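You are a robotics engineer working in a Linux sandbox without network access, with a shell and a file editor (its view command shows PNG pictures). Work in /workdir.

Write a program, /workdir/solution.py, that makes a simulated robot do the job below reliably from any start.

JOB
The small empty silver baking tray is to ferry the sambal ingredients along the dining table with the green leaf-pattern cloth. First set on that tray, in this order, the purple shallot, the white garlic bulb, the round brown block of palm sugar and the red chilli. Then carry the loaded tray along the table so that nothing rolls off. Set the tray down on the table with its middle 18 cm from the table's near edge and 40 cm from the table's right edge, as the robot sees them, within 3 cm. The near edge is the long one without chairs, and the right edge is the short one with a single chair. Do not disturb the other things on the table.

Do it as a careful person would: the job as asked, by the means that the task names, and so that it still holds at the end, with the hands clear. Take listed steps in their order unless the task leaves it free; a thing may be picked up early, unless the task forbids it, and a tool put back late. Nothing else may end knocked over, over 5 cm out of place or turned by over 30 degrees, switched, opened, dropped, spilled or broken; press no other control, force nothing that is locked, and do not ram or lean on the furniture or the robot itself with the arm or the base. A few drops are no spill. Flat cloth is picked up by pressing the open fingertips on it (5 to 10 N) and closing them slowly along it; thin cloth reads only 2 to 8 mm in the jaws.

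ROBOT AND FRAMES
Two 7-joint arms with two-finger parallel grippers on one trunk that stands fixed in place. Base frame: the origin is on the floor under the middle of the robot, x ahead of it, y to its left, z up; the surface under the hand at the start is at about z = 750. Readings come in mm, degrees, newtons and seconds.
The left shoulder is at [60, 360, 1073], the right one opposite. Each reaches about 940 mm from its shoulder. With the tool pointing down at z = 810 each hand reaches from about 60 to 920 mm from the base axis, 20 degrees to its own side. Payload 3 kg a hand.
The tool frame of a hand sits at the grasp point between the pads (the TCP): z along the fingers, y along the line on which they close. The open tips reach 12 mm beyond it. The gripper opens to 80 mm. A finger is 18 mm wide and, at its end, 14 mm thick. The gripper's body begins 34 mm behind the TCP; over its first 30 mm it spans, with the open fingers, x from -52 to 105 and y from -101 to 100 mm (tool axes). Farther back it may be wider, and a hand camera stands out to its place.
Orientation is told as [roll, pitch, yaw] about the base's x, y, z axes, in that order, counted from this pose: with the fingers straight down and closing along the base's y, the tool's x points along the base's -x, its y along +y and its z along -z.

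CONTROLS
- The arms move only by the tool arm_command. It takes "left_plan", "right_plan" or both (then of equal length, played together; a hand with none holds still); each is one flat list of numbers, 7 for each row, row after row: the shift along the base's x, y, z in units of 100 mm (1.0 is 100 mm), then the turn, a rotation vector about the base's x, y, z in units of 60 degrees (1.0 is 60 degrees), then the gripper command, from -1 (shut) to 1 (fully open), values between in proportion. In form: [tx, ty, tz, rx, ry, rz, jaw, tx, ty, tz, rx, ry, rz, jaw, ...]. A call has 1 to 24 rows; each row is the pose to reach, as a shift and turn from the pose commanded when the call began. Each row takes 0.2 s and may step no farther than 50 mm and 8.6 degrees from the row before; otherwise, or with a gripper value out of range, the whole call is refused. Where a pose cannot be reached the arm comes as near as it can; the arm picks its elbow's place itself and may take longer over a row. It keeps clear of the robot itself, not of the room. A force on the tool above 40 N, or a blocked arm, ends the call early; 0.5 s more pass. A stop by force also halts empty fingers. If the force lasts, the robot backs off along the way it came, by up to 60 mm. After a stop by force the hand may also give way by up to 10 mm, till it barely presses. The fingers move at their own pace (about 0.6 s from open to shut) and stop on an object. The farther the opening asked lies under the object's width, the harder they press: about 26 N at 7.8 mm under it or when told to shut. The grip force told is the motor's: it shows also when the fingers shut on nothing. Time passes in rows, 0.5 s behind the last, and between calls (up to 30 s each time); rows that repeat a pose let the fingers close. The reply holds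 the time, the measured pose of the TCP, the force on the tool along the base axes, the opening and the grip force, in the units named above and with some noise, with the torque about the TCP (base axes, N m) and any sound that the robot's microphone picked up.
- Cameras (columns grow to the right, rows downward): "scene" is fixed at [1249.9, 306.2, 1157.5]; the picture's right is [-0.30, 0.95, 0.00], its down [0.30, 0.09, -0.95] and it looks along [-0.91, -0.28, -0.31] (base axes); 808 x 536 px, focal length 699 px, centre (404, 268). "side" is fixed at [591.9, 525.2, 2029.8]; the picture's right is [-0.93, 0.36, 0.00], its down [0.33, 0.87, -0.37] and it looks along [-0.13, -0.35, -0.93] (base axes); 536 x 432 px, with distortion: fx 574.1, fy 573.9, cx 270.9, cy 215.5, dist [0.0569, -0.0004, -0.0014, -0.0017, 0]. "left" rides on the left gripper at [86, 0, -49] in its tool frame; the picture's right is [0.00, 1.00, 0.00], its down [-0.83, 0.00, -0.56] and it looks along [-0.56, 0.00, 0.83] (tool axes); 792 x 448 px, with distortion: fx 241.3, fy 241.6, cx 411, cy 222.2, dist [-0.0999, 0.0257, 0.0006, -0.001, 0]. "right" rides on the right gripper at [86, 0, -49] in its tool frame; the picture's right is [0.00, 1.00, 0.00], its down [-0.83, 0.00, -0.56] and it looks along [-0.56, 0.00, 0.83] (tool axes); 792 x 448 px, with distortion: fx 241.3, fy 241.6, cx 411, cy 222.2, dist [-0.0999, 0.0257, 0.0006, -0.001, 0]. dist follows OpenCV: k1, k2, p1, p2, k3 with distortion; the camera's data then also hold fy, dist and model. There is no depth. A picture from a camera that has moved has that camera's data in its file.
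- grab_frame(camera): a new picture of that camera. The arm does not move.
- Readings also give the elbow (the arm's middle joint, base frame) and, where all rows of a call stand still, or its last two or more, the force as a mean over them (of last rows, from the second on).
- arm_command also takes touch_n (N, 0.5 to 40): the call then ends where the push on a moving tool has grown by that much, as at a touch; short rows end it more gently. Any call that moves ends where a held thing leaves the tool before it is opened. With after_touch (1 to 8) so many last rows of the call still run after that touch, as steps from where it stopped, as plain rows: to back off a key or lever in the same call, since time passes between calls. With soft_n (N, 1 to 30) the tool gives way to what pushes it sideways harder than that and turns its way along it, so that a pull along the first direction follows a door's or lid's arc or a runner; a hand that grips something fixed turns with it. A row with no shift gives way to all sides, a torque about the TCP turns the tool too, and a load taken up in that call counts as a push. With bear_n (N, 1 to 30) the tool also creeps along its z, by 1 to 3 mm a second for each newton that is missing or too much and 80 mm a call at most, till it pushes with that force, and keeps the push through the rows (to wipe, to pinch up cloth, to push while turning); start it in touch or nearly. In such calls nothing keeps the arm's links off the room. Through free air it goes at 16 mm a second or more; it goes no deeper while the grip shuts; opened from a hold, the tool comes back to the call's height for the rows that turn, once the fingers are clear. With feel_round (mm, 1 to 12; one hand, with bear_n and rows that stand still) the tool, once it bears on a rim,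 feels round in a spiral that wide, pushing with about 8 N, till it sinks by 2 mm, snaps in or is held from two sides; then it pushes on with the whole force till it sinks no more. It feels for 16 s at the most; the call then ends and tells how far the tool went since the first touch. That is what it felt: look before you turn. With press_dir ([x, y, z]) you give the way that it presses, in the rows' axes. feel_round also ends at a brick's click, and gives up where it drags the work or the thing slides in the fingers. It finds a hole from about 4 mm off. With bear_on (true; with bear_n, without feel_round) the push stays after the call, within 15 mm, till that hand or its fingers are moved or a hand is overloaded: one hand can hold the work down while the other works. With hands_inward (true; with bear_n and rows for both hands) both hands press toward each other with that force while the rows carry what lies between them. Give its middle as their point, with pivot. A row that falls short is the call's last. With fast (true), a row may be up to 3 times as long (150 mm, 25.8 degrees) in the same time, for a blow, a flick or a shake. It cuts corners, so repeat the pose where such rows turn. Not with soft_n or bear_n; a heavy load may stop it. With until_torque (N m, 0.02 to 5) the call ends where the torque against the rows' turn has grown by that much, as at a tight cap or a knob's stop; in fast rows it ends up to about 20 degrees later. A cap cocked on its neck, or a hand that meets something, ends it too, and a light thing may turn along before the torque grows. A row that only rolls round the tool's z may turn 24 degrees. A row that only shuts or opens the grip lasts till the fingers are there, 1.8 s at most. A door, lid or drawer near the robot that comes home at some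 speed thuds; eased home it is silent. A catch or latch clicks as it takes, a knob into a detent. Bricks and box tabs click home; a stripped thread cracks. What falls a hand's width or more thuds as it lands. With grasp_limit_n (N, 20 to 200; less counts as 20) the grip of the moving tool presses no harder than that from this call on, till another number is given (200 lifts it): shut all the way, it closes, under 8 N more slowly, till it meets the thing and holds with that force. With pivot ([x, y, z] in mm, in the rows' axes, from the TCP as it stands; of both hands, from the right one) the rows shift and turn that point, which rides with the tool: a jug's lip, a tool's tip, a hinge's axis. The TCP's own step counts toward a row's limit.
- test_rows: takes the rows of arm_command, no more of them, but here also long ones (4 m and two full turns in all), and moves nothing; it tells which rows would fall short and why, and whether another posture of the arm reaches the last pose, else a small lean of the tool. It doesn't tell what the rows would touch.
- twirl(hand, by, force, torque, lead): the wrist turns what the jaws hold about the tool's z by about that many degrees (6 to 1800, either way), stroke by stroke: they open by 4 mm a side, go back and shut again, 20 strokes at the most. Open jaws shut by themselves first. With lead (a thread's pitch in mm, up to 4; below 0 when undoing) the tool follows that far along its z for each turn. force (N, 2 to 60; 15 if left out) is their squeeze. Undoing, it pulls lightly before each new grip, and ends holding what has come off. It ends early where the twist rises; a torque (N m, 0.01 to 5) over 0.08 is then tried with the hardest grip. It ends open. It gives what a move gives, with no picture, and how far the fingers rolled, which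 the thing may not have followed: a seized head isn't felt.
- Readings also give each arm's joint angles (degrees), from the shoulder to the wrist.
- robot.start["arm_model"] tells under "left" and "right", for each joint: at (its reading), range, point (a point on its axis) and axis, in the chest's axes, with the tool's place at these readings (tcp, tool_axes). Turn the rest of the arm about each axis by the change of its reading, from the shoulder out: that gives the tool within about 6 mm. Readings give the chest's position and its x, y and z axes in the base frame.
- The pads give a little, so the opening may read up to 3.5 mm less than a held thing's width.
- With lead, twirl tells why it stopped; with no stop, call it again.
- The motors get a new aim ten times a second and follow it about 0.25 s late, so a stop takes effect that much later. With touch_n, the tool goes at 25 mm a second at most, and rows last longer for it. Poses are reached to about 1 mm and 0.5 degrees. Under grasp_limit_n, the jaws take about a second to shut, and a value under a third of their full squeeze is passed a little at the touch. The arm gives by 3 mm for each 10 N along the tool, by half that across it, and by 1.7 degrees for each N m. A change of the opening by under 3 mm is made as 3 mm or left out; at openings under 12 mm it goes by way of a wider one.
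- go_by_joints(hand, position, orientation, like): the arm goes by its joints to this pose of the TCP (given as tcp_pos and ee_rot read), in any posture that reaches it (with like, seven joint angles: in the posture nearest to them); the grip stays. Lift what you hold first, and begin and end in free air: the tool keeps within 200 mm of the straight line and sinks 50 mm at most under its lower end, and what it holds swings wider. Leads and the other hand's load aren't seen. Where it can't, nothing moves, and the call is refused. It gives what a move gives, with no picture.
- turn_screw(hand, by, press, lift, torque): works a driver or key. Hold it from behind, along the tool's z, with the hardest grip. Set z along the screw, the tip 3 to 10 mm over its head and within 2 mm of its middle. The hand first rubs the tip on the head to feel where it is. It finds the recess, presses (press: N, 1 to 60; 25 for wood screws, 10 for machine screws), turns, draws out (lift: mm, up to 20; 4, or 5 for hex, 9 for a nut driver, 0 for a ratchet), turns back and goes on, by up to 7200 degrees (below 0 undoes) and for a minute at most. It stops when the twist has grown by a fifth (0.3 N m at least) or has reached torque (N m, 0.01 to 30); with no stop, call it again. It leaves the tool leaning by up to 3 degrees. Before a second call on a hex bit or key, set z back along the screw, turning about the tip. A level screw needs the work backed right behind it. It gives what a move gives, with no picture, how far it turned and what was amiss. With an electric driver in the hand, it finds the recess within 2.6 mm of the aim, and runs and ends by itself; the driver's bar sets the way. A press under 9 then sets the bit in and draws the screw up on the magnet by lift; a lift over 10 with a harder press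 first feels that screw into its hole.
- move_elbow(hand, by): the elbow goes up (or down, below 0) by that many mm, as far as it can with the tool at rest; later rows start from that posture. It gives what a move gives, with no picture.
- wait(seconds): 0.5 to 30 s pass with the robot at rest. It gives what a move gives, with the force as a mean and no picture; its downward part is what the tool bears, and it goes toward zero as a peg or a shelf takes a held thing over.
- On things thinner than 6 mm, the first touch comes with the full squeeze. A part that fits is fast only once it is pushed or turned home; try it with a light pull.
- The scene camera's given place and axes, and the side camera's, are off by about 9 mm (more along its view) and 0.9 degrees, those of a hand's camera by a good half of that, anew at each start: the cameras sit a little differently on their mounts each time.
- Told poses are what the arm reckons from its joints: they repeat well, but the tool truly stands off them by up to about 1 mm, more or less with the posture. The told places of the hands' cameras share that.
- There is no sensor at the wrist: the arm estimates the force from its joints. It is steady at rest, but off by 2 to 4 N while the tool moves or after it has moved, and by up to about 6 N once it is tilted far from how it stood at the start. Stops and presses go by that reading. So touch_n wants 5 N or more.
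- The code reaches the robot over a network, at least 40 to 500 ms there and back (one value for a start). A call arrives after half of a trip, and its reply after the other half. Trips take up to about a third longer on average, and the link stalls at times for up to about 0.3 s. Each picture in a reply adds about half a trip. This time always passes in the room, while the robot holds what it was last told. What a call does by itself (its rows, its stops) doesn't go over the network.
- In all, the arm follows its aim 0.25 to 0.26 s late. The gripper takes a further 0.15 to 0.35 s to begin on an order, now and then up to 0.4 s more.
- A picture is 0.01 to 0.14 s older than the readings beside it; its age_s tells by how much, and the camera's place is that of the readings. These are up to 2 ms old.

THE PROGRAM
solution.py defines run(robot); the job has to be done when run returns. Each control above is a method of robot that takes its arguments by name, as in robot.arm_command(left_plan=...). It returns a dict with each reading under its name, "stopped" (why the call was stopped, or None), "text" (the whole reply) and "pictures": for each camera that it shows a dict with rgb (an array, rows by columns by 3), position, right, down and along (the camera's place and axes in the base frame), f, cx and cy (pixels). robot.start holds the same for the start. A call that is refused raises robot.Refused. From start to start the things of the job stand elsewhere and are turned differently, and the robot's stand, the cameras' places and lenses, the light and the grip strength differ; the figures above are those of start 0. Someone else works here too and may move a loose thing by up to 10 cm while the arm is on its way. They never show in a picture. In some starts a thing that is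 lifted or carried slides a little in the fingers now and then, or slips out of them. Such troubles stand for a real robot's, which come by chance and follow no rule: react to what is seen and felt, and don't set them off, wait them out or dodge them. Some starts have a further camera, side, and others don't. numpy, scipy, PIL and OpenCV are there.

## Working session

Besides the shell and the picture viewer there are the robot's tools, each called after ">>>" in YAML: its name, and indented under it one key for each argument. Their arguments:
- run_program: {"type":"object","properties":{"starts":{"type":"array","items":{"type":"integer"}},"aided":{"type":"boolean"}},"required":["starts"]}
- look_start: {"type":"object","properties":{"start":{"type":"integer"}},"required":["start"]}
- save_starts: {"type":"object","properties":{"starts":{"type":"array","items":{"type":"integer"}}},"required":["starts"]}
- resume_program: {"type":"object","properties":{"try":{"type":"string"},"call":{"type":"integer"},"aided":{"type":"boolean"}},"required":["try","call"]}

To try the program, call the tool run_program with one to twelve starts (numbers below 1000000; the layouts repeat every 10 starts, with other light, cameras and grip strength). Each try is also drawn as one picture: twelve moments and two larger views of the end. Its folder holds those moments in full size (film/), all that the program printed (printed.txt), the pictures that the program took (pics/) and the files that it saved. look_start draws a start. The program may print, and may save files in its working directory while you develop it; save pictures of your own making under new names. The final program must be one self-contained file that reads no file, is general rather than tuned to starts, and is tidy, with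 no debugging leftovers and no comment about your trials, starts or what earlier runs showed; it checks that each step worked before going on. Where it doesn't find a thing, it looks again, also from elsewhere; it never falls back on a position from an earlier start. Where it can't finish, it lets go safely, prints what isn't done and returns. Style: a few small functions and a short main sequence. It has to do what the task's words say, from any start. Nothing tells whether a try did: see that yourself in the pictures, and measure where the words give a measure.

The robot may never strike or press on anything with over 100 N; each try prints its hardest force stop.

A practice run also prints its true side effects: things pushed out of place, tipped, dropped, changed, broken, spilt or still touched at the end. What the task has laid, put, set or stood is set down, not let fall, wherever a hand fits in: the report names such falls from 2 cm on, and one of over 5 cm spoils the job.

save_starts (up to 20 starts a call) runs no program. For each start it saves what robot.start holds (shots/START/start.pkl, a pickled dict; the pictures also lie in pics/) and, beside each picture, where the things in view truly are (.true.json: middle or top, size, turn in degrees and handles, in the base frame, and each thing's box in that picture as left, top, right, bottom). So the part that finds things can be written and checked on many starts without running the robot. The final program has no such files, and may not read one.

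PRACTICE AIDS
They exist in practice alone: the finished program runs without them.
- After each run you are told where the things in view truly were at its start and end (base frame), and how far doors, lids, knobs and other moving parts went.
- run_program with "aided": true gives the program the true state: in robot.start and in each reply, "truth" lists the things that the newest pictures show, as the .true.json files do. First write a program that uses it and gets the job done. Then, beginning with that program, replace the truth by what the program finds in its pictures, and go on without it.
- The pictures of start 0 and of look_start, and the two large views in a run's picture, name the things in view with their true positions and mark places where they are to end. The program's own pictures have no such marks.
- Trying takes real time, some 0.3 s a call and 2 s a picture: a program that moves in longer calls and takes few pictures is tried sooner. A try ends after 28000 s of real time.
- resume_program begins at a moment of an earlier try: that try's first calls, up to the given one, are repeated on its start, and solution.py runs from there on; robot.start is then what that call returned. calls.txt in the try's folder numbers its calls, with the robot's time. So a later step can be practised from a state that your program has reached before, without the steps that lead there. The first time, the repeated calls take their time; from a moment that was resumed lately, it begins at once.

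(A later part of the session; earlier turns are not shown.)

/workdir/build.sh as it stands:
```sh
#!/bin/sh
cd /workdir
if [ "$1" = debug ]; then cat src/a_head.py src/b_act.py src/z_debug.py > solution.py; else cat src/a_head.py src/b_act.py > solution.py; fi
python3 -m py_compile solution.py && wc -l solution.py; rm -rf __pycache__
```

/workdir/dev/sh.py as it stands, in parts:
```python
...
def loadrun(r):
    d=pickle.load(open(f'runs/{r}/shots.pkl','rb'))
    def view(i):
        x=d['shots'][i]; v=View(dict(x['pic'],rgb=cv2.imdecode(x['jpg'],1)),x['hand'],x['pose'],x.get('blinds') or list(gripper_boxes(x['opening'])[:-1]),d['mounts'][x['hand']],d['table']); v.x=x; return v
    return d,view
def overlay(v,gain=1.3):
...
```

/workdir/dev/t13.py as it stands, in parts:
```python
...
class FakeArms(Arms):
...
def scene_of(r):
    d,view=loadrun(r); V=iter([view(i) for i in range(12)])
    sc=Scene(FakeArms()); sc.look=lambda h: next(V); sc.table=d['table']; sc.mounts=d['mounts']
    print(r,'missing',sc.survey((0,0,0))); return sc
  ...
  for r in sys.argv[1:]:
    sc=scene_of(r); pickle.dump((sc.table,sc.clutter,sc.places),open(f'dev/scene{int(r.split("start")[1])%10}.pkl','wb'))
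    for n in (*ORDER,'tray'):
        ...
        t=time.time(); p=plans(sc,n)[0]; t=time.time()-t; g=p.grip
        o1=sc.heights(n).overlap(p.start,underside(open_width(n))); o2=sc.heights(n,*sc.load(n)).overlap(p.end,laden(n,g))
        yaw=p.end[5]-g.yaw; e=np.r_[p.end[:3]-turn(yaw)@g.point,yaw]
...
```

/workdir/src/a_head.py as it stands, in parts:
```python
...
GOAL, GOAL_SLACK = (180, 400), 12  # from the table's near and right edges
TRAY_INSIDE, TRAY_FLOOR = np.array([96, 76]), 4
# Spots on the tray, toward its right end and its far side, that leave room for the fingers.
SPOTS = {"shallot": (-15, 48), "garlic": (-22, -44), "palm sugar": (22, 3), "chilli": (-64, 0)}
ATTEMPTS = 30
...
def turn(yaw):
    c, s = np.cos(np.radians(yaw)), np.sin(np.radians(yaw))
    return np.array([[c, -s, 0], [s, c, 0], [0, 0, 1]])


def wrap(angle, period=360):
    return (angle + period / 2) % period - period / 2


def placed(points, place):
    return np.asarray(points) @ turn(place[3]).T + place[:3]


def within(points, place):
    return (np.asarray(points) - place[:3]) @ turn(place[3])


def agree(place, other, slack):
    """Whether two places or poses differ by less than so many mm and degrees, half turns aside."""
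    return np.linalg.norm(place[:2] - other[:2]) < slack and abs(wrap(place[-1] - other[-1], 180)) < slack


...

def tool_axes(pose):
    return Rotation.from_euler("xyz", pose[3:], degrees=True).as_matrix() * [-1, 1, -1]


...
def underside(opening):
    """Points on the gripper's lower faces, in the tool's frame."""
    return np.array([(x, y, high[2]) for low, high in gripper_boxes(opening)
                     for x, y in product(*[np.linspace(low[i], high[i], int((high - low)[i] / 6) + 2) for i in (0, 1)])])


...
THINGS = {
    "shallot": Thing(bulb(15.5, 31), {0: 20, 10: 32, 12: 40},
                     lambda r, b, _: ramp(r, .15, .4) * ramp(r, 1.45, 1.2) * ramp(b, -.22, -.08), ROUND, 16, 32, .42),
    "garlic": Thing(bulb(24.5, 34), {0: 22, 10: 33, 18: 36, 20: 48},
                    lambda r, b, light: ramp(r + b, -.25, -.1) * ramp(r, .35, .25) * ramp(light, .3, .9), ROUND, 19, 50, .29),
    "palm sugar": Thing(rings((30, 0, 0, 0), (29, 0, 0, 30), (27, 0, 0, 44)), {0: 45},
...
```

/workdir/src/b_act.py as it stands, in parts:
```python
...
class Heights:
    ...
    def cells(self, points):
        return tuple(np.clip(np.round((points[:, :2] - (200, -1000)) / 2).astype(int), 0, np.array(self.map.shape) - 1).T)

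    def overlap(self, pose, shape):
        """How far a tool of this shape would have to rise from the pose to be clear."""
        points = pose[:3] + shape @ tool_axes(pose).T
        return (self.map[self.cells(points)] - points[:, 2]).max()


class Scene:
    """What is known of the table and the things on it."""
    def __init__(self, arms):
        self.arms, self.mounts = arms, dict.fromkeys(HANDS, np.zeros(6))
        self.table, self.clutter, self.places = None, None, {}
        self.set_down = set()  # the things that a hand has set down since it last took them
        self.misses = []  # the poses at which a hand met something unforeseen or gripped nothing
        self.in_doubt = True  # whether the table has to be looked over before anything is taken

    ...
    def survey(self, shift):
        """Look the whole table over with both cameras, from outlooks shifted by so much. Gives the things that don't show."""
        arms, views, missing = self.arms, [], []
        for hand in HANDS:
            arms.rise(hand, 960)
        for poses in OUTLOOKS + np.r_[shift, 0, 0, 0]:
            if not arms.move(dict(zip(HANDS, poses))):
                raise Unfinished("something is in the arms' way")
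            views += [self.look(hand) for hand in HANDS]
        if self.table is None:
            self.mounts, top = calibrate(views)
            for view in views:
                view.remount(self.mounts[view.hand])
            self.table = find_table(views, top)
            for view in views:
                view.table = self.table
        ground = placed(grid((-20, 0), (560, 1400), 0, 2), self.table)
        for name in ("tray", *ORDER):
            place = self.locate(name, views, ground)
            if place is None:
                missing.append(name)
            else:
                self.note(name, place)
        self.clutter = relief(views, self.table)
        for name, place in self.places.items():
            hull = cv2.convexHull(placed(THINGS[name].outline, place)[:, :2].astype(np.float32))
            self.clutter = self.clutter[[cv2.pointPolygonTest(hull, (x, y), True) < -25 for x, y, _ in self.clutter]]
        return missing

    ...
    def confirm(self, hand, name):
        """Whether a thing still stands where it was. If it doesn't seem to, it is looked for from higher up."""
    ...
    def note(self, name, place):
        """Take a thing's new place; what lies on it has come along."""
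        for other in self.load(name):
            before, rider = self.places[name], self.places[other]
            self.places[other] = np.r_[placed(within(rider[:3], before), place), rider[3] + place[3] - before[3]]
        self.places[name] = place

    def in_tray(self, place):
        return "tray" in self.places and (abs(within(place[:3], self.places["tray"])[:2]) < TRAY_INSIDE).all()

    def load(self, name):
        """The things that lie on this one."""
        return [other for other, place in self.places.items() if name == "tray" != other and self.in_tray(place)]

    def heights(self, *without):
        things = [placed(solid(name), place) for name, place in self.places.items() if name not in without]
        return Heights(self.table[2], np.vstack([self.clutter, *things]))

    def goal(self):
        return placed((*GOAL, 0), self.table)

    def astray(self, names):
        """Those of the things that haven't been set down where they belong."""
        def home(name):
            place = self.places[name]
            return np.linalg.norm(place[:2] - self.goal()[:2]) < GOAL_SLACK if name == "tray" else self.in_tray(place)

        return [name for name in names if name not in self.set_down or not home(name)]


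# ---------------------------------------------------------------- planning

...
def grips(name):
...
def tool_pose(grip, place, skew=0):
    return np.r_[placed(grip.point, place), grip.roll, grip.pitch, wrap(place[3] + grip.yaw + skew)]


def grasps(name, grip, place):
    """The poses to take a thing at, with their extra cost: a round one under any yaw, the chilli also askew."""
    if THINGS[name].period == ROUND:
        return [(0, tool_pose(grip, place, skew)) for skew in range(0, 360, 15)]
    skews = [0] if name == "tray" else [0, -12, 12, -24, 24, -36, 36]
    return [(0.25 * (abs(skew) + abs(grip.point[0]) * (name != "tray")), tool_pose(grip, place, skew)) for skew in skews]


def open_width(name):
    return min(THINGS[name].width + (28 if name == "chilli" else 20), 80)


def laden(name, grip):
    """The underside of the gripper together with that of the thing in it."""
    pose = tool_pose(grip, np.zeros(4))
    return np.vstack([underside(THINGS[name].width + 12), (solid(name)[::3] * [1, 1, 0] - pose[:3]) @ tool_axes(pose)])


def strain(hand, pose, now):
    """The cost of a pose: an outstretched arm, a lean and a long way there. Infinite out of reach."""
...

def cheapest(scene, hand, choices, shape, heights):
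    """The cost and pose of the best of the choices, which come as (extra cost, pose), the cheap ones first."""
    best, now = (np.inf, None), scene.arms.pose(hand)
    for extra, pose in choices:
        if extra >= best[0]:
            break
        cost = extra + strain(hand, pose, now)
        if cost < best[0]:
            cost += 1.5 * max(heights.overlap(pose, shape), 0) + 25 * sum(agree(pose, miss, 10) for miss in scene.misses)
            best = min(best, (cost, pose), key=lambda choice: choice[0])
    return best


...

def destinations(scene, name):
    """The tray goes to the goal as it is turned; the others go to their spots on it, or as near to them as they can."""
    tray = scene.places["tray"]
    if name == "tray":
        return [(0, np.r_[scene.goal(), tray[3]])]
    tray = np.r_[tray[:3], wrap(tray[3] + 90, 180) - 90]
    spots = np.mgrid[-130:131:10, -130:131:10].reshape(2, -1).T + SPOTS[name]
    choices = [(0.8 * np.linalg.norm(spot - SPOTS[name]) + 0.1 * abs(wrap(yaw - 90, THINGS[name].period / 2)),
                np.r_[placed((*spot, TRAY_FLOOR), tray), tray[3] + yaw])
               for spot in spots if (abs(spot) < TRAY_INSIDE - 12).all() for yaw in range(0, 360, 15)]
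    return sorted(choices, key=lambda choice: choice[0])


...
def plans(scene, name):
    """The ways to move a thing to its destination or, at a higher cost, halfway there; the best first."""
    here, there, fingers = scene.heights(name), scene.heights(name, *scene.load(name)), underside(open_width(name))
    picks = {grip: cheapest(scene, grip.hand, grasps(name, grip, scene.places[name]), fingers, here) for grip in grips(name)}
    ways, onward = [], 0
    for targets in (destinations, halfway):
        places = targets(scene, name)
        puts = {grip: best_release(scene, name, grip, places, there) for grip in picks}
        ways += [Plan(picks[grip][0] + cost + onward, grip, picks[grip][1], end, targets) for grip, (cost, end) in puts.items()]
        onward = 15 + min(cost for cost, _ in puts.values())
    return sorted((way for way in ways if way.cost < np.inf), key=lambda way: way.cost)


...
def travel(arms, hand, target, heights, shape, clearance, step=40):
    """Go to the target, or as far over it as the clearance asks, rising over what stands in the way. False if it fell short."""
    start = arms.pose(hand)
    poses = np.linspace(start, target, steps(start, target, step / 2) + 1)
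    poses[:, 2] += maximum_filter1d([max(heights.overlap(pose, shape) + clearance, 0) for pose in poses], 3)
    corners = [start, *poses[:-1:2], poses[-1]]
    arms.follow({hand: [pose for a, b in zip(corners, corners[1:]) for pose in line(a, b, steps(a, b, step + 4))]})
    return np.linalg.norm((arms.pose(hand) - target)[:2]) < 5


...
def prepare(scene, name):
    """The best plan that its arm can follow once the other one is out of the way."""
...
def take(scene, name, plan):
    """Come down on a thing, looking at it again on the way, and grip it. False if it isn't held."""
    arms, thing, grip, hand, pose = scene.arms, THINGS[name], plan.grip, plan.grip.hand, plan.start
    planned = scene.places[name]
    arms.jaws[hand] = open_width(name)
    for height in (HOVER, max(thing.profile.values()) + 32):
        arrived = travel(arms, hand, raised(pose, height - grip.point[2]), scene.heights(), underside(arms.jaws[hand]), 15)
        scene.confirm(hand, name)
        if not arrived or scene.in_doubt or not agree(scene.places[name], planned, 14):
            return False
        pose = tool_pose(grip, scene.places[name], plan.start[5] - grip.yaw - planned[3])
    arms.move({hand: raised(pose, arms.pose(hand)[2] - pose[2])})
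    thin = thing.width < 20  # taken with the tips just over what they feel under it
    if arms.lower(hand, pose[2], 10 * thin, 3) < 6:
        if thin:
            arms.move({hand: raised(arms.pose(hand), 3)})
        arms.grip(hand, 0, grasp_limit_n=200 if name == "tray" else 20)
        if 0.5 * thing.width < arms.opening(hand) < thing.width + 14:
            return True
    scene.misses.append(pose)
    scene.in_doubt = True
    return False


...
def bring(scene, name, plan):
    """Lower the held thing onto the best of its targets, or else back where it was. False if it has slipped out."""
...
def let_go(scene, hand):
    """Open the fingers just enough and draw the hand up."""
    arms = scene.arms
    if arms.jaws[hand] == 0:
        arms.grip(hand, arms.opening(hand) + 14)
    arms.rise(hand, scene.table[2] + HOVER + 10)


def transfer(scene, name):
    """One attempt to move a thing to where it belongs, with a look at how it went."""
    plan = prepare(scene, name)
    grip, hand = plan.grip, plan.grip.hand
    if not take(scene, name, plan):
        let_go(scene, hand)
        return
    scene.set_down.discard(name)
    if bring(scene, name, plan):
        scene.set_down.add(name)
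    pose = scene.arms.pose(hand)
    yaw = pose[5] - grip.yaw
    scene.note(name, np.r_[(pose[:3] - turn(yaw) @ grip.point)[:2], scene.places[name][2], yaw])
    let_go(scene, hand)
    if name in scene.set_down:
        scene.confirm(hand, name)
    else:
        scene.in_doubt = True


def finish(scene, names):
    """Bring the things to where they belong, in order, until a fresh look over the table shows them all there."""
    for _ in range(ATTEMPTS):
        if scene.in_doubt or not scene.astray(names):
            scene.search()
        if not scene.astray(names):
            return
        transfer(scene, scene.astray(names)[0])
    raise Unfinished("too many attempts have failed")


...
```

```bash
cd /workdir && cat > dev/t14.py <<'EOF'
import sys; sys.path.insert(0,'dev')
from t13 import *
sc=Scene(FakeArms()); sc.table,sc.clutter,sc.places=pickle.load(open('dev/scene9.pkl','rb'))
H=sc.heights('chilli'); n='chilli'
for g in grips(n):
    if g.pitch==0 and g.yaw==0 and g.hand=='left':
        print(g.point,[(round(wrap(p[5])),round(float(H.overlap(p,underside(42))))) for e,p in grasps(n,g,sc.places[n])])
H=sc.heights()
im=cv2.applyColorMap(np.clip((H.map-sc.table[2])*2,0,255).astype(np.uint8)[130:380,250:620][::-1,::-1],cv2.COLORMAP_TURBO)
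im=cv2.resize(im,None,fx=2,fy=2,interpolation=cv2.INTER_NEAREST)
d,view=loadrun('010_start29')
o=overlay(view(24)); o=cv2.resize(o,(884,500))
cv2.imwrite('dev/m1.png',np.hstack([im,o]))
import json,glob
for t in json.load(open(glob.glob('shots/9/**/*scene.true.json',recursive=True)[0])):
    if 'tiffin' in t['name']: print(t)
EOF
python3 dev/t14.py
```

```text
(0, 0, 14.5) [(-112, 22), (-124, 27), (-100, 22), (-136, 17), (-88, 17), (-148, 17), (-76, 17)]
(-20, 0, 14.5) [(-112, 17), (-124, 17), (-100, 22), (-136, 22), (-88, 17), (-148, 17), (-76, 10)]
(18, 0, 14.5) [(-112, 22), (-124, 17), (-100, 17), (-136, 17), (-88, 22), (-148, 17), (-76, 17)]Traceback (most recent call last):
  File "/workdir/dev/t14.py", line 16, in <module>
    if 'tiffin' in t['name']: print(t)
                   ~^^^^^^^^
TypeError: string indices must be integers, not 'str'
```

View /workdir/dev/m1.png

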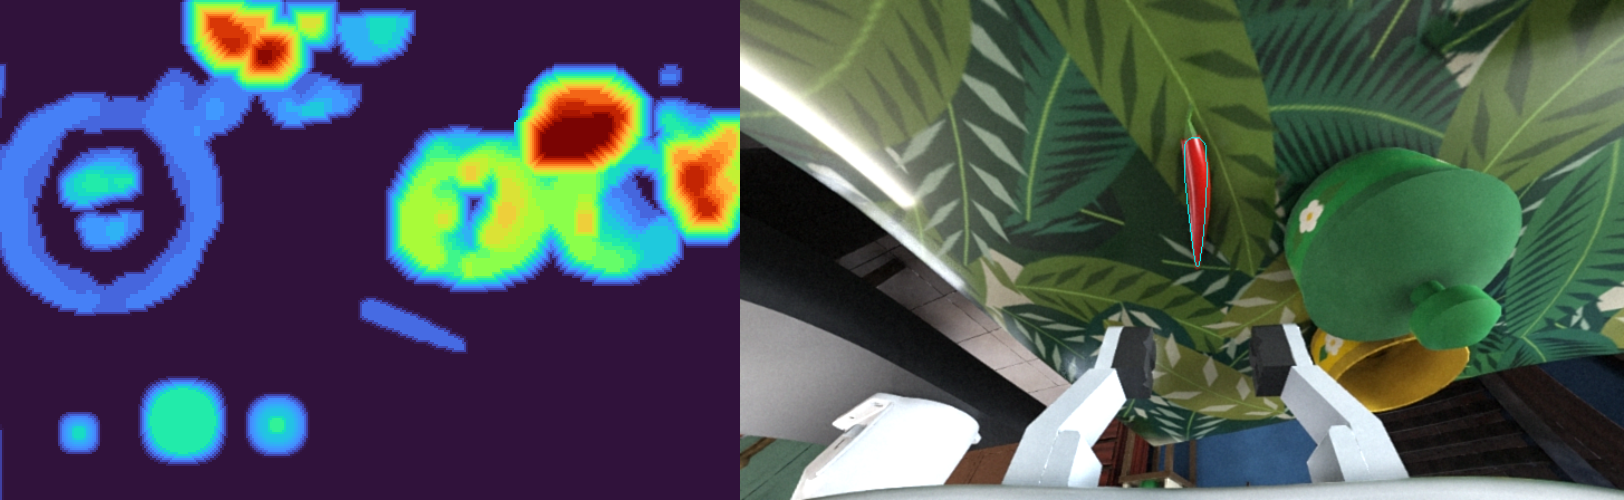

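```bash
cd /workdir && python3 - <<'EOF'
def sub(s, a, b):
    assert s.count(a) == 1, (s.count(a), a)
    return s.replace(a, b)
s = open('src/a_head.py').read()
s = sub(s, '''def tool_axes(pose):
    return Rotation.from_euler("xyz", pose[3:], degrees=True).as_matrix() * [-1, 1, -1]
''', '''@lru_cache(1000)
def attitude(*angles):
    return Rotation.from_euler("xyz", angles, degrees=True).as_matrix() * [-1, 1, -1]


def tool_axes(pose):
    return attitude(*pose[3:])
''')
open('src/a_head.py', 'w').write(s)

s = open('src/b_act.py').read()
s = sub(s, '''        """How far a tool of this shape would have to rise from the pose to be clear."""
        points = pose[:3] + shape @ tool_axes(pose).T
        return (self.map[self.cells(points)] - points[:, 2]).max()''', '''        """How far each point of a tool's shape would have to rise from the pose to be clear."""
        points = pose[:3] + shape @ tool_axes(pose).T
        return self.map[self.cells(points)] - points[:, 2]''')
s = sub(s, 'max(heights.overlap(pose, shape) + clearance, 0)', 'max(heights.overlap(pose, shape).max() + clearance, 0)')
a, b = s.index('def grasps('), s.index('def laden(')
s = s[:a] + '''def open_width(name, skew):
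    return round(min(THINGS[name].width + 20 + 0.45 * abs(wrap(skew, THINGS[name].period)), 80))


def grasps(name, grip, place):
    """The choices for taking a thing: a round one under any yaw, the chilli also askew, for the fingers to turn it square."""
    skews = {"tray": [0], "chilli": sorted(range(-48, 49, 12), key=abs)}.get(name, range(0, 360, 15))
    return [(0.25 * (abs(skew) + abs(grip.point[0])) * (name == "chilli"), tool_pose(grip, place, skew), underside(open_width(name, skew)))
            for skew in skews]


''' + s[b:]
a, b = s.index('def cheapest('), s.index('def destinations(')
s = s[:a] + '''def cheapest(scene, hand, choices, heights):
    """The cost and pose of the best of the choices, which come as (extra cost, pose, the tool's shape), the cheap ones first."""
    best, now = (np.inf, None), scene.arms.pose(hand)
    for extra, pose, shape in choices:
        if extra >= best[0]:
            break
        cost = extra + strain(hand, pose, now)
        if cost < best[0]:
            cost += 0.7 * np.linalg.norm(heights.overlap(pose, shape).clip(0))
            cost += 25 * sum(agree(pose, miss, 10) for miss in scene.misses)
            best = min(best, (cost, pose), key=lambda choice: choice[0])
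    return best


def best_release(scene, name, grip, places, heights):
    """The cost and pose of the best of the places to leave a thing at."""
    shape = laden(name, grip)
    return cheapest(scene, grip.hand, ((extra, tool_pose(grip, place), shape) for extra, place in places), heights)


''' + s[b:]
s = sub(s, '''    here, there, fingers = scene.heights(name), scene.heights(name, *scene.load(name)), underside(open_width(name))''', '''    here, there = scene.heights(name), scene.heights(name, *scene.load(name))''')
s = sub(s, 'scene.places[name]), fingers, here)', 'scene.places[name]), here)')
s = sub(s, '''    arms.jaws[hand] = open_width(name)
''', '''    skew = pose[5] - grip.yaw - planned[3]
    arms.jaws[hand] = open_width(name, skew)
''')
s = sub(s, 'plan.start[5] - grip.yaw - planned[3])\n    arms.move', 'skew)\n    arms.move')
s = sub(s, '''        self.set_down = set()  # the things that a hand has set down since it last took them
''', '''        self.dropped = None  # a thing that has slipped out, to be taken up again wherever it fell
''')
a, b = s.index('    def astray('), s.index('# ---------------------------------------------------------------- planning')
s = s[:a] + '''    def home(self, name):
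        """Whether the tray stands at the goal, or another thing wholly on it."""
        if name == "tray":
            return np.linalg.norm(self.places[name][:2] - self.goal()[:2]) < GOAL_SLACK
        return self.in_tray(placed(0.7 * THINGS[name].outline, self.places[name]))

    def astray(self, names):
        return [name for name in names if name not in self.places or name == self.dropped or not self.home(name)]


''' + s[b:]
s = sub(s, '''    def in_tray(self, place):
        return "tray" in self.places and (abs(within(place[:3], self.places["tray"])[:2]) < TRAY_INSIDE).all()''',
'''    def in_tray(self, points):
        return "tray" in self.places and (abs(within(points[..., :3], self.places["tray"])[..., :2]) < TRAY_INSIDE).all()''')
a, b = s.index('def transfer('), s.index('def finish(')
s = s[:a] + '''def transfer(scene, name):
    """One attempt to move a thing to where it belongs, with a look at how it went."""
    scene.dropped = None
    plan = prepare(scene, name)
    grip, hand = plan.grip, plan.grip.hand
    if not take(scene, name, plan):
        let_go(scene, hand)
        return
    if not bring(scene, name, plan):
        scene.dropped, scene.in_doubt = name, True
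    pose = scene.arms.pose(hand)
    yaw = pose[5] - grip.yaw
    scene.note(name, np.r_[(pose[:3] - turn(yaw) @ grip.point)[:2], scene.places[name][2], yaw])
    let_go(scene, hand)
    if not scene.in_doubt:
        scene.confirm(hand, name)


''' + s[b:]
open('src/b_act.py', 'w').write(s)
s = open('dev/t13.py').read()
s = s.replace("underside(open_width(n)))", "underside(open_width(n,p.start[5]-g.yaw-sc.places[n][3]))).max()").replace("laden(n,g))", "laden(n,g)).max()")
s = s.replace("sc=scene_of(r); pickle.dump((sc.table,sc.clutter,sc.places),open(f'dev/scene{int(r.split(\"start\")[1])%10}.pkl','wb'))", "sc=Scene(FakeArms()); sc.table,sc.clutter,sc.places=pickle.load(open(f'dev/scene{r}.pkl','rb')); print(r)")
open('dev/t15.py','w').write(s)
EOF
cat src/a_head.py src/b_act.py > dev/sol.py; python3 dev/t15.py 0 1 2 3 4 5 6 7 8 9 | grep -v -e '^  shallot' -e '^  garlic' | cut -c1-170
```

```text
0
  palm sugar left 0 4 [573.3 112.  779.7   0.    0.    0. ] skew  o -16 -> [498.9 337.4 783.7   0.    0.   -0.1] o 1 [22.  3.] d 0.4s
  chilli     left 0 6 [ 468.9 -249.3  766.2    0.     0.     2.2] skew 0 o -3 -> [496.  423.4 770.2   0.    0.   -0.1] o 1 [-64.  -0.] d 8.5s
  tray       right -98 5 [495.7 261.4 769.7   1.5   0.   -0.1] skew  o -4 -> [ 607.6 -322.7  769.7    1.5    0.    -0.1] o -0 [584.  112.9] d 0.1s
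1
  palm sugar left 0 5 [604.3 -18.2 778.1   0.    0.    0. ] skew  o -16 -> [476.4 119.7 782.1   0.    0.    0.1] o 1 [22.  3.] d 0.3s
  chilli     left 0 7 [424.1 -88.9 764.6   0.    0.    8.7] skew 0 o -2 -> [473.3 205.7 768.6   0.    0.    0.1] o 2 [-64.  -0.] d 1.7s
  tray       right -98 4 [473.5  43.7 768.1   1.5   0.    0.1] skew  o -4 -> [ 558.4 -325.7  768.1    1.5    0.     0.1] o 0 [369.5  84.4] d 0.1s
2
  palm sugar right 0 15 [ 828.4 -132.9  779.9    0.    -8.   -30. ] skew  o -2 -> [581.1 119.9 783.9   0.   -8.    0.3] o 1 [22.  3.] d 0.3s
  chilli     right 0 9 [ 661.1 -230.4  765.6    0.     0.    62.8] skew 0 o -2 -> [577.7 205.9 769.6   0.    0.    0.3] o 2 [-64.  -0.] d 1.8s
  tray       right -98 4 [578.4  43.9 769.1   1.5   0.    0.3] skew  o -4 -> [ 656.2 -325.7  769.1    1.5    0.     0.3] o 0 [370.   76.1] d 0.1s
3
  palm sugar right 0 5 [ 681.4 -107.   776.9    0.     0.     0. ] skew  o -16 -> [541.2  97.8 780.9   0.    0.    0.1] o -0 [22.  3.] d 0.3s
  chilli     right 0 8 [ 613.8 -210.3  763.4    0.     0.   -35.2] skew 0 o -3 -> [538.  183.8 767.4   0.    0.    0.1] o 1 [-64.   0.] d 1.6s
  tray       right -98 4 [538.4  21.8 766.9   1.5   0.    0.1] skew  o -4 -> [ 606.5 -325.7  766.9    1.5    0.     0.1] o -0 [347.7  67.2] d 0.1s
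4
  palm sugar left 0 5 [ 520.8 -178.7  781.3    0.     0.     0. ] skew  o -16 -> [510.7 270.7 785.3   0.    0.   -0.2] o 1 [22.  3.] d 0.3s
  chilli     left 18 12 [642.7 -83.8 767.8   0.    0.   42.8] skew 0 o -2 -> [525.4 352.  771.8   0.    0.  -15.2] o 0 [-64.  -0.] d 8.5s
  tray       right -98 4 [507.4 194.7 771.3   1.5   0.   -0.2] skew  o -1 -> [ 607.4 -372.2  771.3    1.5    0.    -0.2] o 0 [566.6 102.1] d 0.1s
5
  palm sugar left 0 5 [599.9 152.8 779.6   0.    0.   30. ] skew  o -16 -> [493.  301.4 783.6   0.    0.    0.3] o 1 [22.  3.] d 0.3s
  chilli     left 0 9 [651.9 -12.9 766.1   0.    0.  -91.9] skew 0 o -3 -> [489.6 387.4 770.1   0.    0.    0.3] o 1 [-64.   0.] d 8.9s
  tray       right -98 5 [490.5 225.4 769.6   1.5   0.    0.3] skew  o -4 -> [ 609.2 -372.9  769.6    1.5    0.     0.3] o -0 [598.9 115.6] d 0.1s
6
  palm sugar right 0 6 [ 610.3 -217.8  776.     0.     0.     0. ] skew  o -16 -> [500.7 158.  780.    0.    0.   -0.6] o 1 [22.  3.] d 0.3s
  chilli     right 0 20 [ 775.7 -133.   762.5    0.     0.   -37.1] skew 0 o 2 -> [498.6 244.  766.5   0.    0.   -0.6] o 8 [-64.  -0.] d 1.7s
  tray       right -98 4 [496.9  82.  766.    1.5   0.   -0.6] skew  o -4 -> [ 605.2 -325.7  766.     1.5    0.    -0.6] o -0 [406.6 112.6] d 0.1s
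7
  palm sugar left 0 4 [476.4  31.2 778.4   0.    0.    0. ] skew  o -16 -> [516.8 320.7 782.4   0.    0.    0.4] o 1 [22.  3.] d 0.4s
  chilli     right 0 23 [738.1 -99.8 764.9   0.    0.   37. ] skew 0 o -3 -> [ 488.2 -150.   764.9    0.     0.     7. ] o -0 [492.5 -28.9] h 8.6s
  chilli     left -20 11 [ 508.1 -147.6  764.9    0.     0.     7. ] skew 0 o -3 -> [532.5 401.7 768.9   0.    0.  -14.6] o -0 [-64.  -0.] d 8.3s
  tray       right -98 5 [514.3 244.7 768.4   1.5   0.    0.4] skew  o -1 -> [ 559.  -325.7  768.4    1.5    0.     0.4] o -0 [570.8  40.6] d 0.1s
8
  palm sugar left 0 5 [623.  -82.5 779.9   0.    0.    0. ] skew  o -16 -> [512.7 150.7 783.9   0.    0.    0.1] o 1 [22.  3.] d 0.2s
  chilli     right 18 13 [ 499.7 -294.7  766.4    0.     0.    83.3] skew 0 o -3 -> [527.  232.  770.4   0.    0.  -14.9] o -0 [-64.   0.] d 1.8s
  tray       right -98 4 [509.9  74.7 769.9   1.5   0.    0.1] skew  o -1 -> [ 556.9 -324.2  769.9    1.5    0.     0.1] o -0 [399.   46.4] d 0.1s
9
  palm sugar left 0 4 [537.6  56.9 777.2   0.    0.    0. ] skew  o -16 -> [456.9 320.  781.2   0.    0.    0.3] o 1 [22.  3.] d 0.3s
  chilli     left 0 31 [ 635.9 -165.3  764.5    0.    -8.   -63.8] skew 48 o -2 -> [453.4 406.  768.5   0.   -8.    0.3] o 8 [-64.   0.] d 9.7s
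  tray       right -98 5 [454.3 244.  767.2   1.5   0.    0.3] skew  o -4 -> [ 558.8 -274.7  767.2    1.5    0.     0.3] o 0 [519.3 101.6] d 0.2s
```

```bash
cd /workdir && sed -i 's/"chilli": (-64, 0)/"chilli": (-62, 0)/' src/a_head.py && ./build.sh debug
```

```text
841 solution.py
```

>>> run_program:
  starts: [30,31,39,36,37,34,35,49,42,43]
  aided: true

```text
start 30: the program ran to its end; ended at 232 s after 134 calls; force stops 0; side effects: none; picture: runs/011_start30/film.png
truly, at the start (base frame, mm): shallot middle [540.0, -33.0, 770.0], turned -61.0 degrees; cake tin top [493.0, 358.0, 754.0], turned -90.0 degrees; garlic bulb middle [655.0, -44.0, 774.0], turned 148.0 degrees; palm sugar block middle [573.0, 110.0, 772.0], turned 137.0 degrees; chilli middle [478.0, -249.0, 758.0], turned 11.0 degrees; cake tin middle [493.0, 358.0, 761.0], turned -90.0 degrees; dining table top [850.0, 72.0, 750.0], turned -90.0 degrees; tiffin lid middle [800.0, -290.0, 833.0], turned -90.0 degrees; tiffin tin middle [800.0, -290.0, 780.0], turned -90.0 degrees; table spoon middle [780.0, 250.0, 752.0], turned -30.0 degrees; nasi lemak packet middle [801.0, 79.0, 773.0]; tiffin tin middle [800.0, -435.0, 780.0], turned -90.0 degrees; melamine plate middle [800.0, 80.0, 761.0], turned -90.0 degrees; tea spoon middle [745.0, 410.0, 756.0], turned -65.0 degrees
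truly, at the end (base frame, mm): shallot middle [654.0, -215.0, 774.0], turned -76.0 degrees; cake tin top [605.0, -229.0, 754.0], turned -90.0 degrees; garlic bulb middle [563.0, -207.0, 778.0], turned 148.0 degrees; palm sugar block middle [609.0, -252.0, 776.0], turned 122.0 degrees; chilli middle [620.0, -166.0, 762.0], turned 7.0 degrees; cake tin middle [605.0, -229.0, 761.0], turned -90.0 degrees; dining table top [850.0, 72.0, 750.0], turned -90.0 degrees

start 31: the program ran to its end; ended at 218 s after 133 calls; force stops 0; side effects: none; picture: runs/011_start31/film.png
truly, at the start (base frame, mm): shallot middle [601.0, 106.0, 770.0], turned -159.0 degrees; cake tin top [471.0, 142.0, 754.0], turned -90.0 degrees; garlic bulb middle [500.0, -170.0, 774.0], turned -32.0 degrees; palm sugar block middle [603.0, -18.0, 772.0], turned -17.0 degrees; chilli middle [435.0, -85.0, 758.0], turned 17.0 degrees; cake tin middle [471.0, 142.0, 761.0], turned -90.0 degrees; dining table top [800.0, 73.0, 750.0], turned -90.0 degrees; tiffin lid middle [750.0, -290.0, 833.0], turned -90.0 degrees; tiffin tin middle [750.0, -290.0, 780.0], turned -90.0 degrees; table spoon middle [730.0, 250.0, 752.0], turned -30.0 degrees; tiffin tin middle [750.0, -435.0, 780.0], turned -90.0 degrees; nasi lemak packet middle [751.0, 79.0, 773.0]; melamine plate middle [750.0, 80.0, 761.0], turned -90.0 degrees; tea spoon middle [695.0, 410.0, 756.0], turned -65.0 degrees; sugar bowl middle [850.0, 260.0, 771.0], turned -90.0 degrees; sauce dish middle [870.0, -120.0, 761.0], turned -90.0 degrees
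truly, at the end (base frame, mm): shallot middle [610.0, -216.0, 774.0], turned -174.0 degrees; cake tin top [560.0, -230.0, 754.0], turned -89.0 degrees; garlic bulb middle [518.0, -209.0, 778.0], turned -55.0 degrees; palm sugar block middle [565.0, -252.0, 776.0], turned -17.0 degrees; chilli middle [571.0, -167.0, 762.0], turned 6.0 degrees; cake tin middle [560.0, -230.0, 761.0], turned -89.0 degrees; dining table top [800.0, 73.0, 750.0], turned -90.0 degrees

start 39: the program ran to its end; ended at 233 s after 136 calls; force stops 0; side effects: none; picture: runs/011_start39/film.png
truly, at the start (base frame, mm): shallot middle [524.0, 160.0, 770.0], turned -67.0 degrees; cake tin top [451.0, 341.0, 754.0], turned -90.0 degrees; garlic bulb middle [533.0, -37.0, 774.0], turned -41.0 degrees; palm sugar block middle [538.0, 56.0, 772.0], turned 125.0 degrees; chilli middle [634.0, -173.0, 758.0], turned -104.0 degrees; cake tin middle [451.0, 341.0, 761.0], turned -90.0 degrees; dining table top [800.0, 122.0, 750.0], turned -90.0 degrees; tiffin lid middle [750.0, -240.0, 833.0], turned -90.0 degrees; tiffin tin middle [750.0, -240.0, 780.0], turned -90.0 degrees; tiffin tin middle [750.0, -385.0, 780.0], turned -90.0 degrees; table spoon middle [730.0, 300.0, 752.0], turned -30.0 degrees; nasi lemak packet middle [751.0, 129.0, 773.0]; melamine plate middle [750.0, 130.0, 761.0], turned -90.0 degrees; tea spoon middle [695.0, 460.0, 756.0], turned -65.0 degrees; sugar bowl middle [850.0, 310.0, 771.0], turned -90.0 degrees; sauce dish middle [870.0, -70.0, 761.0], turned -90.0 degrees
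truly, at the end (base frame, mm): shallot middle [609.0, -161.0, 774.0], turned -83.0 degrees; cake tin top [558.0, -176.0, 754.0], turned -91.0 degrees; garlic bulb middle [517.0, -153.0, 778.0], turned -70.0 degrees; palm sugar block middle [564.0, -197.0, 776.0], turned 125.0 degrees; chilli middle [560.0, -112.0, 762.0], turned 7.0 degrees; cake tin middle [558.0, -176.0, 761.0], turned -91.0 degrees; dining table top [800.0, 122.0, 750.0], turned -90.0 degrees

start 36: the program ran to its end; ended at 211 s after 134 calls; force stops 0; side effects: none; picture: runs/011_start36/film.png
truly, at the start (base frame, mm): shallot middle [629.0, 135.0, 770.0], turned 171.0 degrees; cake tin top [497.0, 178.0, 754.0], turned -90.0 degrees; garlic bulb middle [617.0, 1.0, 774.0], turned 101.0 degrees; palm sugar block middle [611.0, -218.0, 772.0], turned -44.0 degrees; chilli middle [766.0, -129.0, 758.0], turned 150.0 degrees; cake tin middle [497.0, 178.0, 761.0], turned -90.0 degrees; dining table top [850.0, 72.0, 750.0], turned -90.0 degrees; table spoon middle [780.0, 250.0, 752.0], turned -30.0 degrees; tea spoon middle [745.0, 410.0, 756.0], turned -65.0 degrees; nasi lemak packet middle [801.0, 79.0, 773.0]; melamine plate middle [800.0, 80.0, 761.0], turned -90.0 degrees; sugar bowl middle [900.0, 260.0, 771.0], turned -90.0 degrees; coffee cup middle [856.0, 440.0, 789.0], turned 180.0 degrees; tea spoon middle [745.0, 520.0, 756.0], turned -65.0 degrees; tiffin lid middle [800.0, -290.0, 833.0], turned -90.0 degrees; coffee tray middle [820.0, 530.0, 761.0], turned -90.0 degrees
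truly, at the end (base frame, mm): shallot middle [657.0, -212.0, 774.0], turned 155.0 degrees; cake tin top [607.0, -227.0, 754.0], turned -90.0 degrees; garlic bulb middle [564.0, -204.0, 778.0], turned 86.0 degrees; palm sugar block middle [612.0, -248.0, 776.0], turned -44.0 degrees; chilli middle [603.0, -165.0, 762.0], turned -173.0 degrees; cake tin middle [607.0, -227.0, 761.0], turned -90.0 degrees; dining table top [850.0, 72.0, 750.0], turned -90.0 degrees

start 37: the program ran to its end; ended at 300 s after 151 calls; force stops 0; side effects: none; picture: runs/011_start37/film.png
truly, at the start (base frame, mm): shallot middle [484.0, 204.0, 770.0], turned -137.0 degrees; cake tin top [512.0, 343.0, 754.0], turned -90.0 degrees; garlic bulb middle [573.0, -202.0, 774.0], turned 95.0 degrees; palm sugar block middle [476.0, 31.0, 772.0], turned -109.0 degrees; chilli middle [730.0, -109.0, 758.0], turned -137.0 degrees; cake tin middle [512.0, 343.0, 761.0], turned -90.0 degrees; dining table top [800.0, 72.0, 750.0], turned -90.0 degrees; tiffin lid middle [750.0, -290.0, 833.0], turned -90.0 degrees; tiffin tin middle [750.0, -290.0, 780.0], turned -90.0 degrees; table spoon middle [730.0, 250.0, 752.0], turned -30.0 degrees; tiffin tin middle [750.0, -435.0, 780.0], turned -90.0 degrees; tea spoon middle [695.0, 410.0, 756.0], turned -65.0 degrees; sauce dish middle [870.0, -120.0, 761.0], turned -90.0 degrees; nasi lemak packet middle [751.0, 79.0, 773.0]; sugar bowl middle [850.0, 260.0, 771.0], turned -90.0 degrees; melamine plate middle [750.0, 80.0, 761.0], turned -90.0 degrees
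truly, at the end (base frame, mm): shallot middle [606.0, -213.0, 774.0], turned 178.0 degrees; cake tin top [558.0, -228.0, 754.0], turned -89.0 degrees; garlic bulb middle [513.0, -207.0, 778.0], turned 95.0 degrees; palm sugar block middle [561.0, -249.0, 776.0], turned -119.0 degrees; chilli middle [548.0, -171.0, 762.0], turned -172.0 degrees; cake tin middle [558.0, -228.0, 761.0], turned -89.0 degrees; dining table top [800.0, 72.0, 750.0], turned -90.0 degrees

start 34: the program ran to its end; ended at 244 s after 140 calls; force stops 0; side effects: none; picture: runs/011_start34/film.png
truly, at the start (base frame, mm): shallot middle [521.0, -78.0, 770.0], turned 93.0 degrees; cake tin top [504.0, 293.0, 754.0], turned -90.0 degrees; garlic bulb middle [600.0, -312.0, 774.0], turned 120.0 degrees; palm sugar block middle [520.0, -178.0, 772.0], turned 67.0 degrees; chilli middle [635.0, -88.0, 758.0], turned 50.0 degrees; cake tin middle [504.0, 293.0, 761.0], turned -90.0 degrees; dining table top [850.0, 23.0, 750.0], turned -90.0 degrees; table spoon middle [780.0, 200.0, 752.0], turned -30.0 degrees; nasi lemak packet middle [801.0, 29.0, 773.0]; melamine plate middle [800.0, 30.0, 761.0], turned -90.0 degrees; tea spoon middle [745.0, 360.0, 756.0], turned -65.0 degrees; sugar bowl middle [900.0, 210.0, 771.0], turned -90.0 degrees; tiffin lid middle [800.0, -340.0, 833.0], turned -90.0 degrees
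truly, at the end (base frame, mm): shallot middle [655.0, -259.0, 774.0], turned 79.0 degrees; cake tin top [607.0, -275.0, 754.0], turned -90.0 degrees; garlic bulb middle [565.0, -251.0, 778.0], turned 119.0 degrees; palm sugar block middle [611.0, -297.0, 776.0], turned 67.0 degrees; chilli middle [618.0, -210.0, 762.0], turned 6.0 degrees; cake tin middle [607.0, -275.0, 761.0], turned -90.0 degrees; dining table top [850.0, 23.0, 750.0], turned -90.0 degrees

start 35: the program ran to its end; ended at 263 s after 139 calls; force stops 0; side effects: none; picture: runs/011_start35/film.png
truly, at the start (base frame, mm): shallot middle [572.0, 29.0, 770.0], turned -78.0 degrees; cake tin top [489.0, 323.0, 754.0], turned -90.0 degrees; garlic bulb middle [513.0, -338.0, 774.0], turned -138.0 degrees; palm sugar block middle [600.0, 151.0, 772.0], turned -163.0 degrees; chilli middle [654.0, -25.0, 758.0], turned -83.0 degrees; cake tin middle [489.0, 323.0, 761.0], turned -90.0 degrees; dining table top [850.0, 22.0, 750.0], turned -90.0 degrees; tiffin lid middle [800.0, -340.0, 833.0], turned -90.0 degrees; tiffin tin middle [800.0, -340.0, 780.0], turned -90.0 degrees; tiffin tin middle [800.0, -485.0, 780.0], turned -90.0 degrees; sauce dish middle [920.0, -170.0, 761.0], turned -90.0 degrees; nasi lemak packet middle [801.0, 29.0, 773.0]; melamine plate middle [800.0, 30.0, 761.0], turned -90.0 degrees; sauce dish middle [910.0, -60.0, 761.0], turned -90.0 degrees; table spoon middle [780.0, 200.0, 752.0], turned -30.0 degrees; tea spoon middle [745.0, 360.0, 756.0], turned -65.0 degrees
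truly, at the end (base frame, mm): shallot middle [653.0, -262.0, 774.0], turned -94.0 degrees; cake tin top [605.0, -277.0, 754.0], turned -90.0 degrees; garlic bulb middle [562.0, -256.0, 778.0], turned -138.0 degrees; palm sugar block middle [609.0, -300.0, 776.0], turned -177.0 degrees; chilli middle [608.0, -214.0, 762.0], turned 8.0 degrees; cake tin middle [605.0, -277.0, 761.0], turned -90.0 degrees; dining table top [850.0, 22.0, 750.0], turned -90.0 degrees

start 49: the program ran to its end; ended at 264 s after 152 calls; force stops 0; side effects: none; picture: runs/011_start49/film.png
truly, at the start (base frame, mm): shallot middle [524.0, 160.0, 770.0], turned -67.0 degrees; cake tin top [451.0, 341.0, 754.0], turned -90.0 degrees; garlic bulb middle [533.0, -37.0, 774.0], turned -41.0 degrees; palm sugar block middle [538.0, 56.0, 772.0], turned 125.0 degrees; chilli middle [634.0, -173.0, 758.0], turned -104.0 degrees; cake tin middle [451.0, 341.0, 761.0], turned -90.0 degrees; dining table top [800.0, 122.0, 750.0], turned -90.0 degrees; tiffin lid middle [750.0, -240.0, 833.0], turned -90.0 degrees; tiffin tin middle [750.0, -240.0, 780.0], turned -90.0 degrees; table spoon middle [730.0, 300.0, 752.0], turned -30.0 degrees; nasi lemak packet middle [751.0, 129.0, 773.0]; melamine plate middle [750.0, 130.0, 761.0], turned -90.0 degrees; tea spoon middle [695.0, 460.0, 756.0], turned -65.0 degrees; tiffin tin middle [750.0, -385.0, 780.0], turned -90.0 degrees; sauce dish middle [870.0, -70.0, 761.0], turned -90.0 degrees
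truly, at the end (base frame, mm): shallot middle [607.0, -164.0, 774.0], turned -83.0 degrees; cake tin top [557.0, -180.0, 754.0], turned -90.0 degrees; garlic bulb middle [514.0, -156.0, 778.0], turned -55.0 degrees; palm sugar block middle [562.0, -201.0, 776.0], turned 110.0 degrees; chilli middle [569.0, -115.0, 762.0], turned 8.0 degrees; cake tin middle [557.0, -180.0, 761.0], turned -90.0 degrees; dining table top [800.0, 122.0, 750.0], turned -90.0 degrees

start 42: the program ran to its end; ended at 243 s after 135 calls; force stops 0; side effects: none; picture: runs/011_start42/film.png
truly, at the start (base frame, mm): shallot middle [525.0, 3.0, 770.0], turned -77.0 degrees; cake tin top [578.0, 142.0, 754.0], turned -90.0 degrees; garlic bulb middle [589.0, -8.0, 774.0], turned -180.0 degrees; palm sugar block middle [828.0, -133.0, 772.0], turned 153.0 degrees; chilli middle [665.0, -220.0, 758.0], turned 70.0 degrees; cake tin middle [578.0, 142.0, 761.0], turned -90.0 degrees; dining table top [900.0, 72.0, 750.0], turned -90.0 degrees; nasi lemak packet middle [851.0, 79.0, 773.0]; tiffin lid middle [850.0, -290.0, 833.0], turned -90.0 degrees; melamine plate middle [850.0, 80.0, 761.0], turned -90.0 degrees; table spoon middle [830.0, 250.0, 752.0], turned -30.0 degrees; tiffin tin middle [850.0, -290.0, 780.0], turned -90.0 degrees
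truly, at the end (base frame, mm): shallot middle [706.0, -214.0, 774.0], turned -32.0 degrees; cake tin top [657.0, -229.0, 754.0], turned -90.0 degrees; garlic bulb middle [613.0, -208.0, 778.0], turned -134.0 degrees; palm sugar block middle [660.0, -251.0, 776.0], turned -172.0 degrees; chilli middle [663.0, -164.0, 762.0], turned 9.0 degrees; cake tin middle [657.0, -229.0, 761.0], turned -90.0 degrees; dining table top [900.0, 72.0, 750.0], turned -90.0 degrees

start 43: the program ran to its end; ended at 270 s after 141 calls; force stops 0; side effects: none; picture: runs/011_start43/film.png
truly, at the start (base frame, mm): shallot middle [589.0, -102.0, 770.0], turned 59.0 degrees; cake tin top [537.0, 120.0, 754.0], turned -90.0 degrees; garlic bulb middle [467.0, -197.0, 774.0], turned 79.0 degrees; palm sugar block middle [681.0, -106.0, 772.0], turned -105.0 degrees; chilli middle [603.0, -205.0, 758.0], turned 152.0 degrees; cake tin middle [537.0, 120.0, 761.0], turned -90.0 degrees; dining table top [850.0, 73.0, 750.0], turned -90.0 degrees; nasi lemak packet middle [801.0, 79.0, 773.0]; melamine plate middle [800.0, 80.0, 761.0], turned -90.0 degrees; table spoon middle [780.0, 250.0, 752.0], turned -30.0 degrees; tiffin lid middle [800.0, -290.0, 833.0], turned -90.0 degrees; tiffin tin middle [800.0, -290.0, 780.0], turned -90.0 degrees; tiffin tin middle [800.0, -435.0, 780.0], turned -90.0 degrees; tea spoon middle [745.0, 410.0, 756.0], turned -65.0 degrees
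truly, at the end (base frame, mm): shallot middle [658.0, -214.0, 774.0], turned 43.0 degrees; cake tin top [608.0, -230.0, 754.0], turned -90.0 degrees; garlic bulb middle [565.0, -208.0, 778.0], turned 82.0 degrees; palm sugar block middle [611.0, -253.0, 776.0], turned -120.0 degrees; chilli middle [602.0, -163.0, 762.0], turned -172.0 degrees; cake tin middle [608.0, -230.0, 761.0], turned -90.0 degrees; dining table top [850.0, 73.0, 750.0], turned -90.0 degrees
```

```bash
cd /workdir; python3 dev/odd.py 011 | grep -v PLAN | cut -c1-200
```

```text
== runs/011_start30 
   minq {'tray': 0.41, 'shallot': 0.71, 'garlic': 0.43, 'palm sugar': 0.46, 'chilli': 0.55}
== runs/011_start31 
   minq {'tray': 0.61, 'shallot': 0.73, 'garlic': 0.55, 'palm sugar': 0.39, 'chilli': 0.58}
== runs/011_start34 
   [184]   locate tray #41+1 False None q [0.19, 0.25, 0.03, 0.08] err  
   minq {'tray': 0.46, 'shallot': 0.51, 'garlic': 0.41, 'palm sugar': 0.54, 'chilli': 0.51}
== runs/011_start35 
   [197]   locate tray #41+1 False None q [0.25, 0.1, 0.08, 0.21] err  
   minq {'tray': 0.42, 'shallot': 0.72, 'garlic': 0.37, 'palm sugar': 0.48, 'chilli': 0.56}
== runs/011_start36 
   minq {'tray': 0.31, 'shallot': 0.65, 'garlic': 0.47, 'palm sugar': 0.47, 'chilli': 0.5}
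== runs/011_start37 
   [138]   locate chilli #25+1 True [741.9 -95.9 749.6 217.1] q [0.64] err [11.9 13.1] 
   [155]   locate chilli #26+1 True [ 514.9 -109.9  749.6 -144.1] q [0.69] err [-0.1  2.1] MOVED
   minq {'tray': 0.52, 'shallot': 0.67, 'garlic': 0.5, 'palm sugar': 0.44, 'chilli': 0.45}
== runs/011_start39 
   [136]   locate chilli #27+1 True [441.3 403.2 754.6   0.1] q [0.78] err [-10.7  -0.8] MOVED
   [171]   locate tray #41+1 False None q [0.27, 0.02, 0.26, 0.16] err  
   minq {'tray': 0.42, 'shallot': 0.73, 'garlic': 0.4, 'palm sugar': 0.42, 'chilli': 0.59}
== runs/011_start42 
   [53]   locate tray #14+1 True [587.1 143.4 748.   90. ] q [0.43, 0.26, 0.46, 0.42] err [9.1 1.4] 
   [204]    lower right 9.7 touch [-0.3, 0.5, -1.2]
   minq {'tray': 0.46, 'shallot': 0.68, 'garlic': 0.6, 'palm sugar': 0.48, 'chilli': 0.47}
== runs/011_start43 
   [217]    lower right 11.2 touch [-0.2, 0.0, -3.0]
   [222]    lower right 11.2 touch [-1.0, -0.3, -1.6]
   [228]    lower right 11.3 touch [-1.2, -0.9, -0.1]
   minq {'tray': 0.52, 'shallot': 0.73, 'garlic': 0.53, 'palm sugar': 0.48, 'chilli': 0.59}
== runs/011_start49 
   [118]    TRUTH chilli [634.0, -173.0, 758.0] -> [650.0, -169.0, 758.0] tilt 0
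   [127]   locate chilli #26+1 True [ 515.  -139.3  749.3  -54.2] q [0.68] err [-9.   5.7] MOVED
   [140]   locate chilli #28+1 True [ 522.6 -146.4  749.3  -54.5] q [0.71] err [-1.4 -1.4] MOVED
   [204]   locate tray #45+1 False None q [0.17, 0.05, 0.02, 0.12] err  
   minq {'tray': 0.45, 'shallot': 0.64, 'garlic': 0.43, 'palm sugar': 0.45, 'chilli': 0.57}
```

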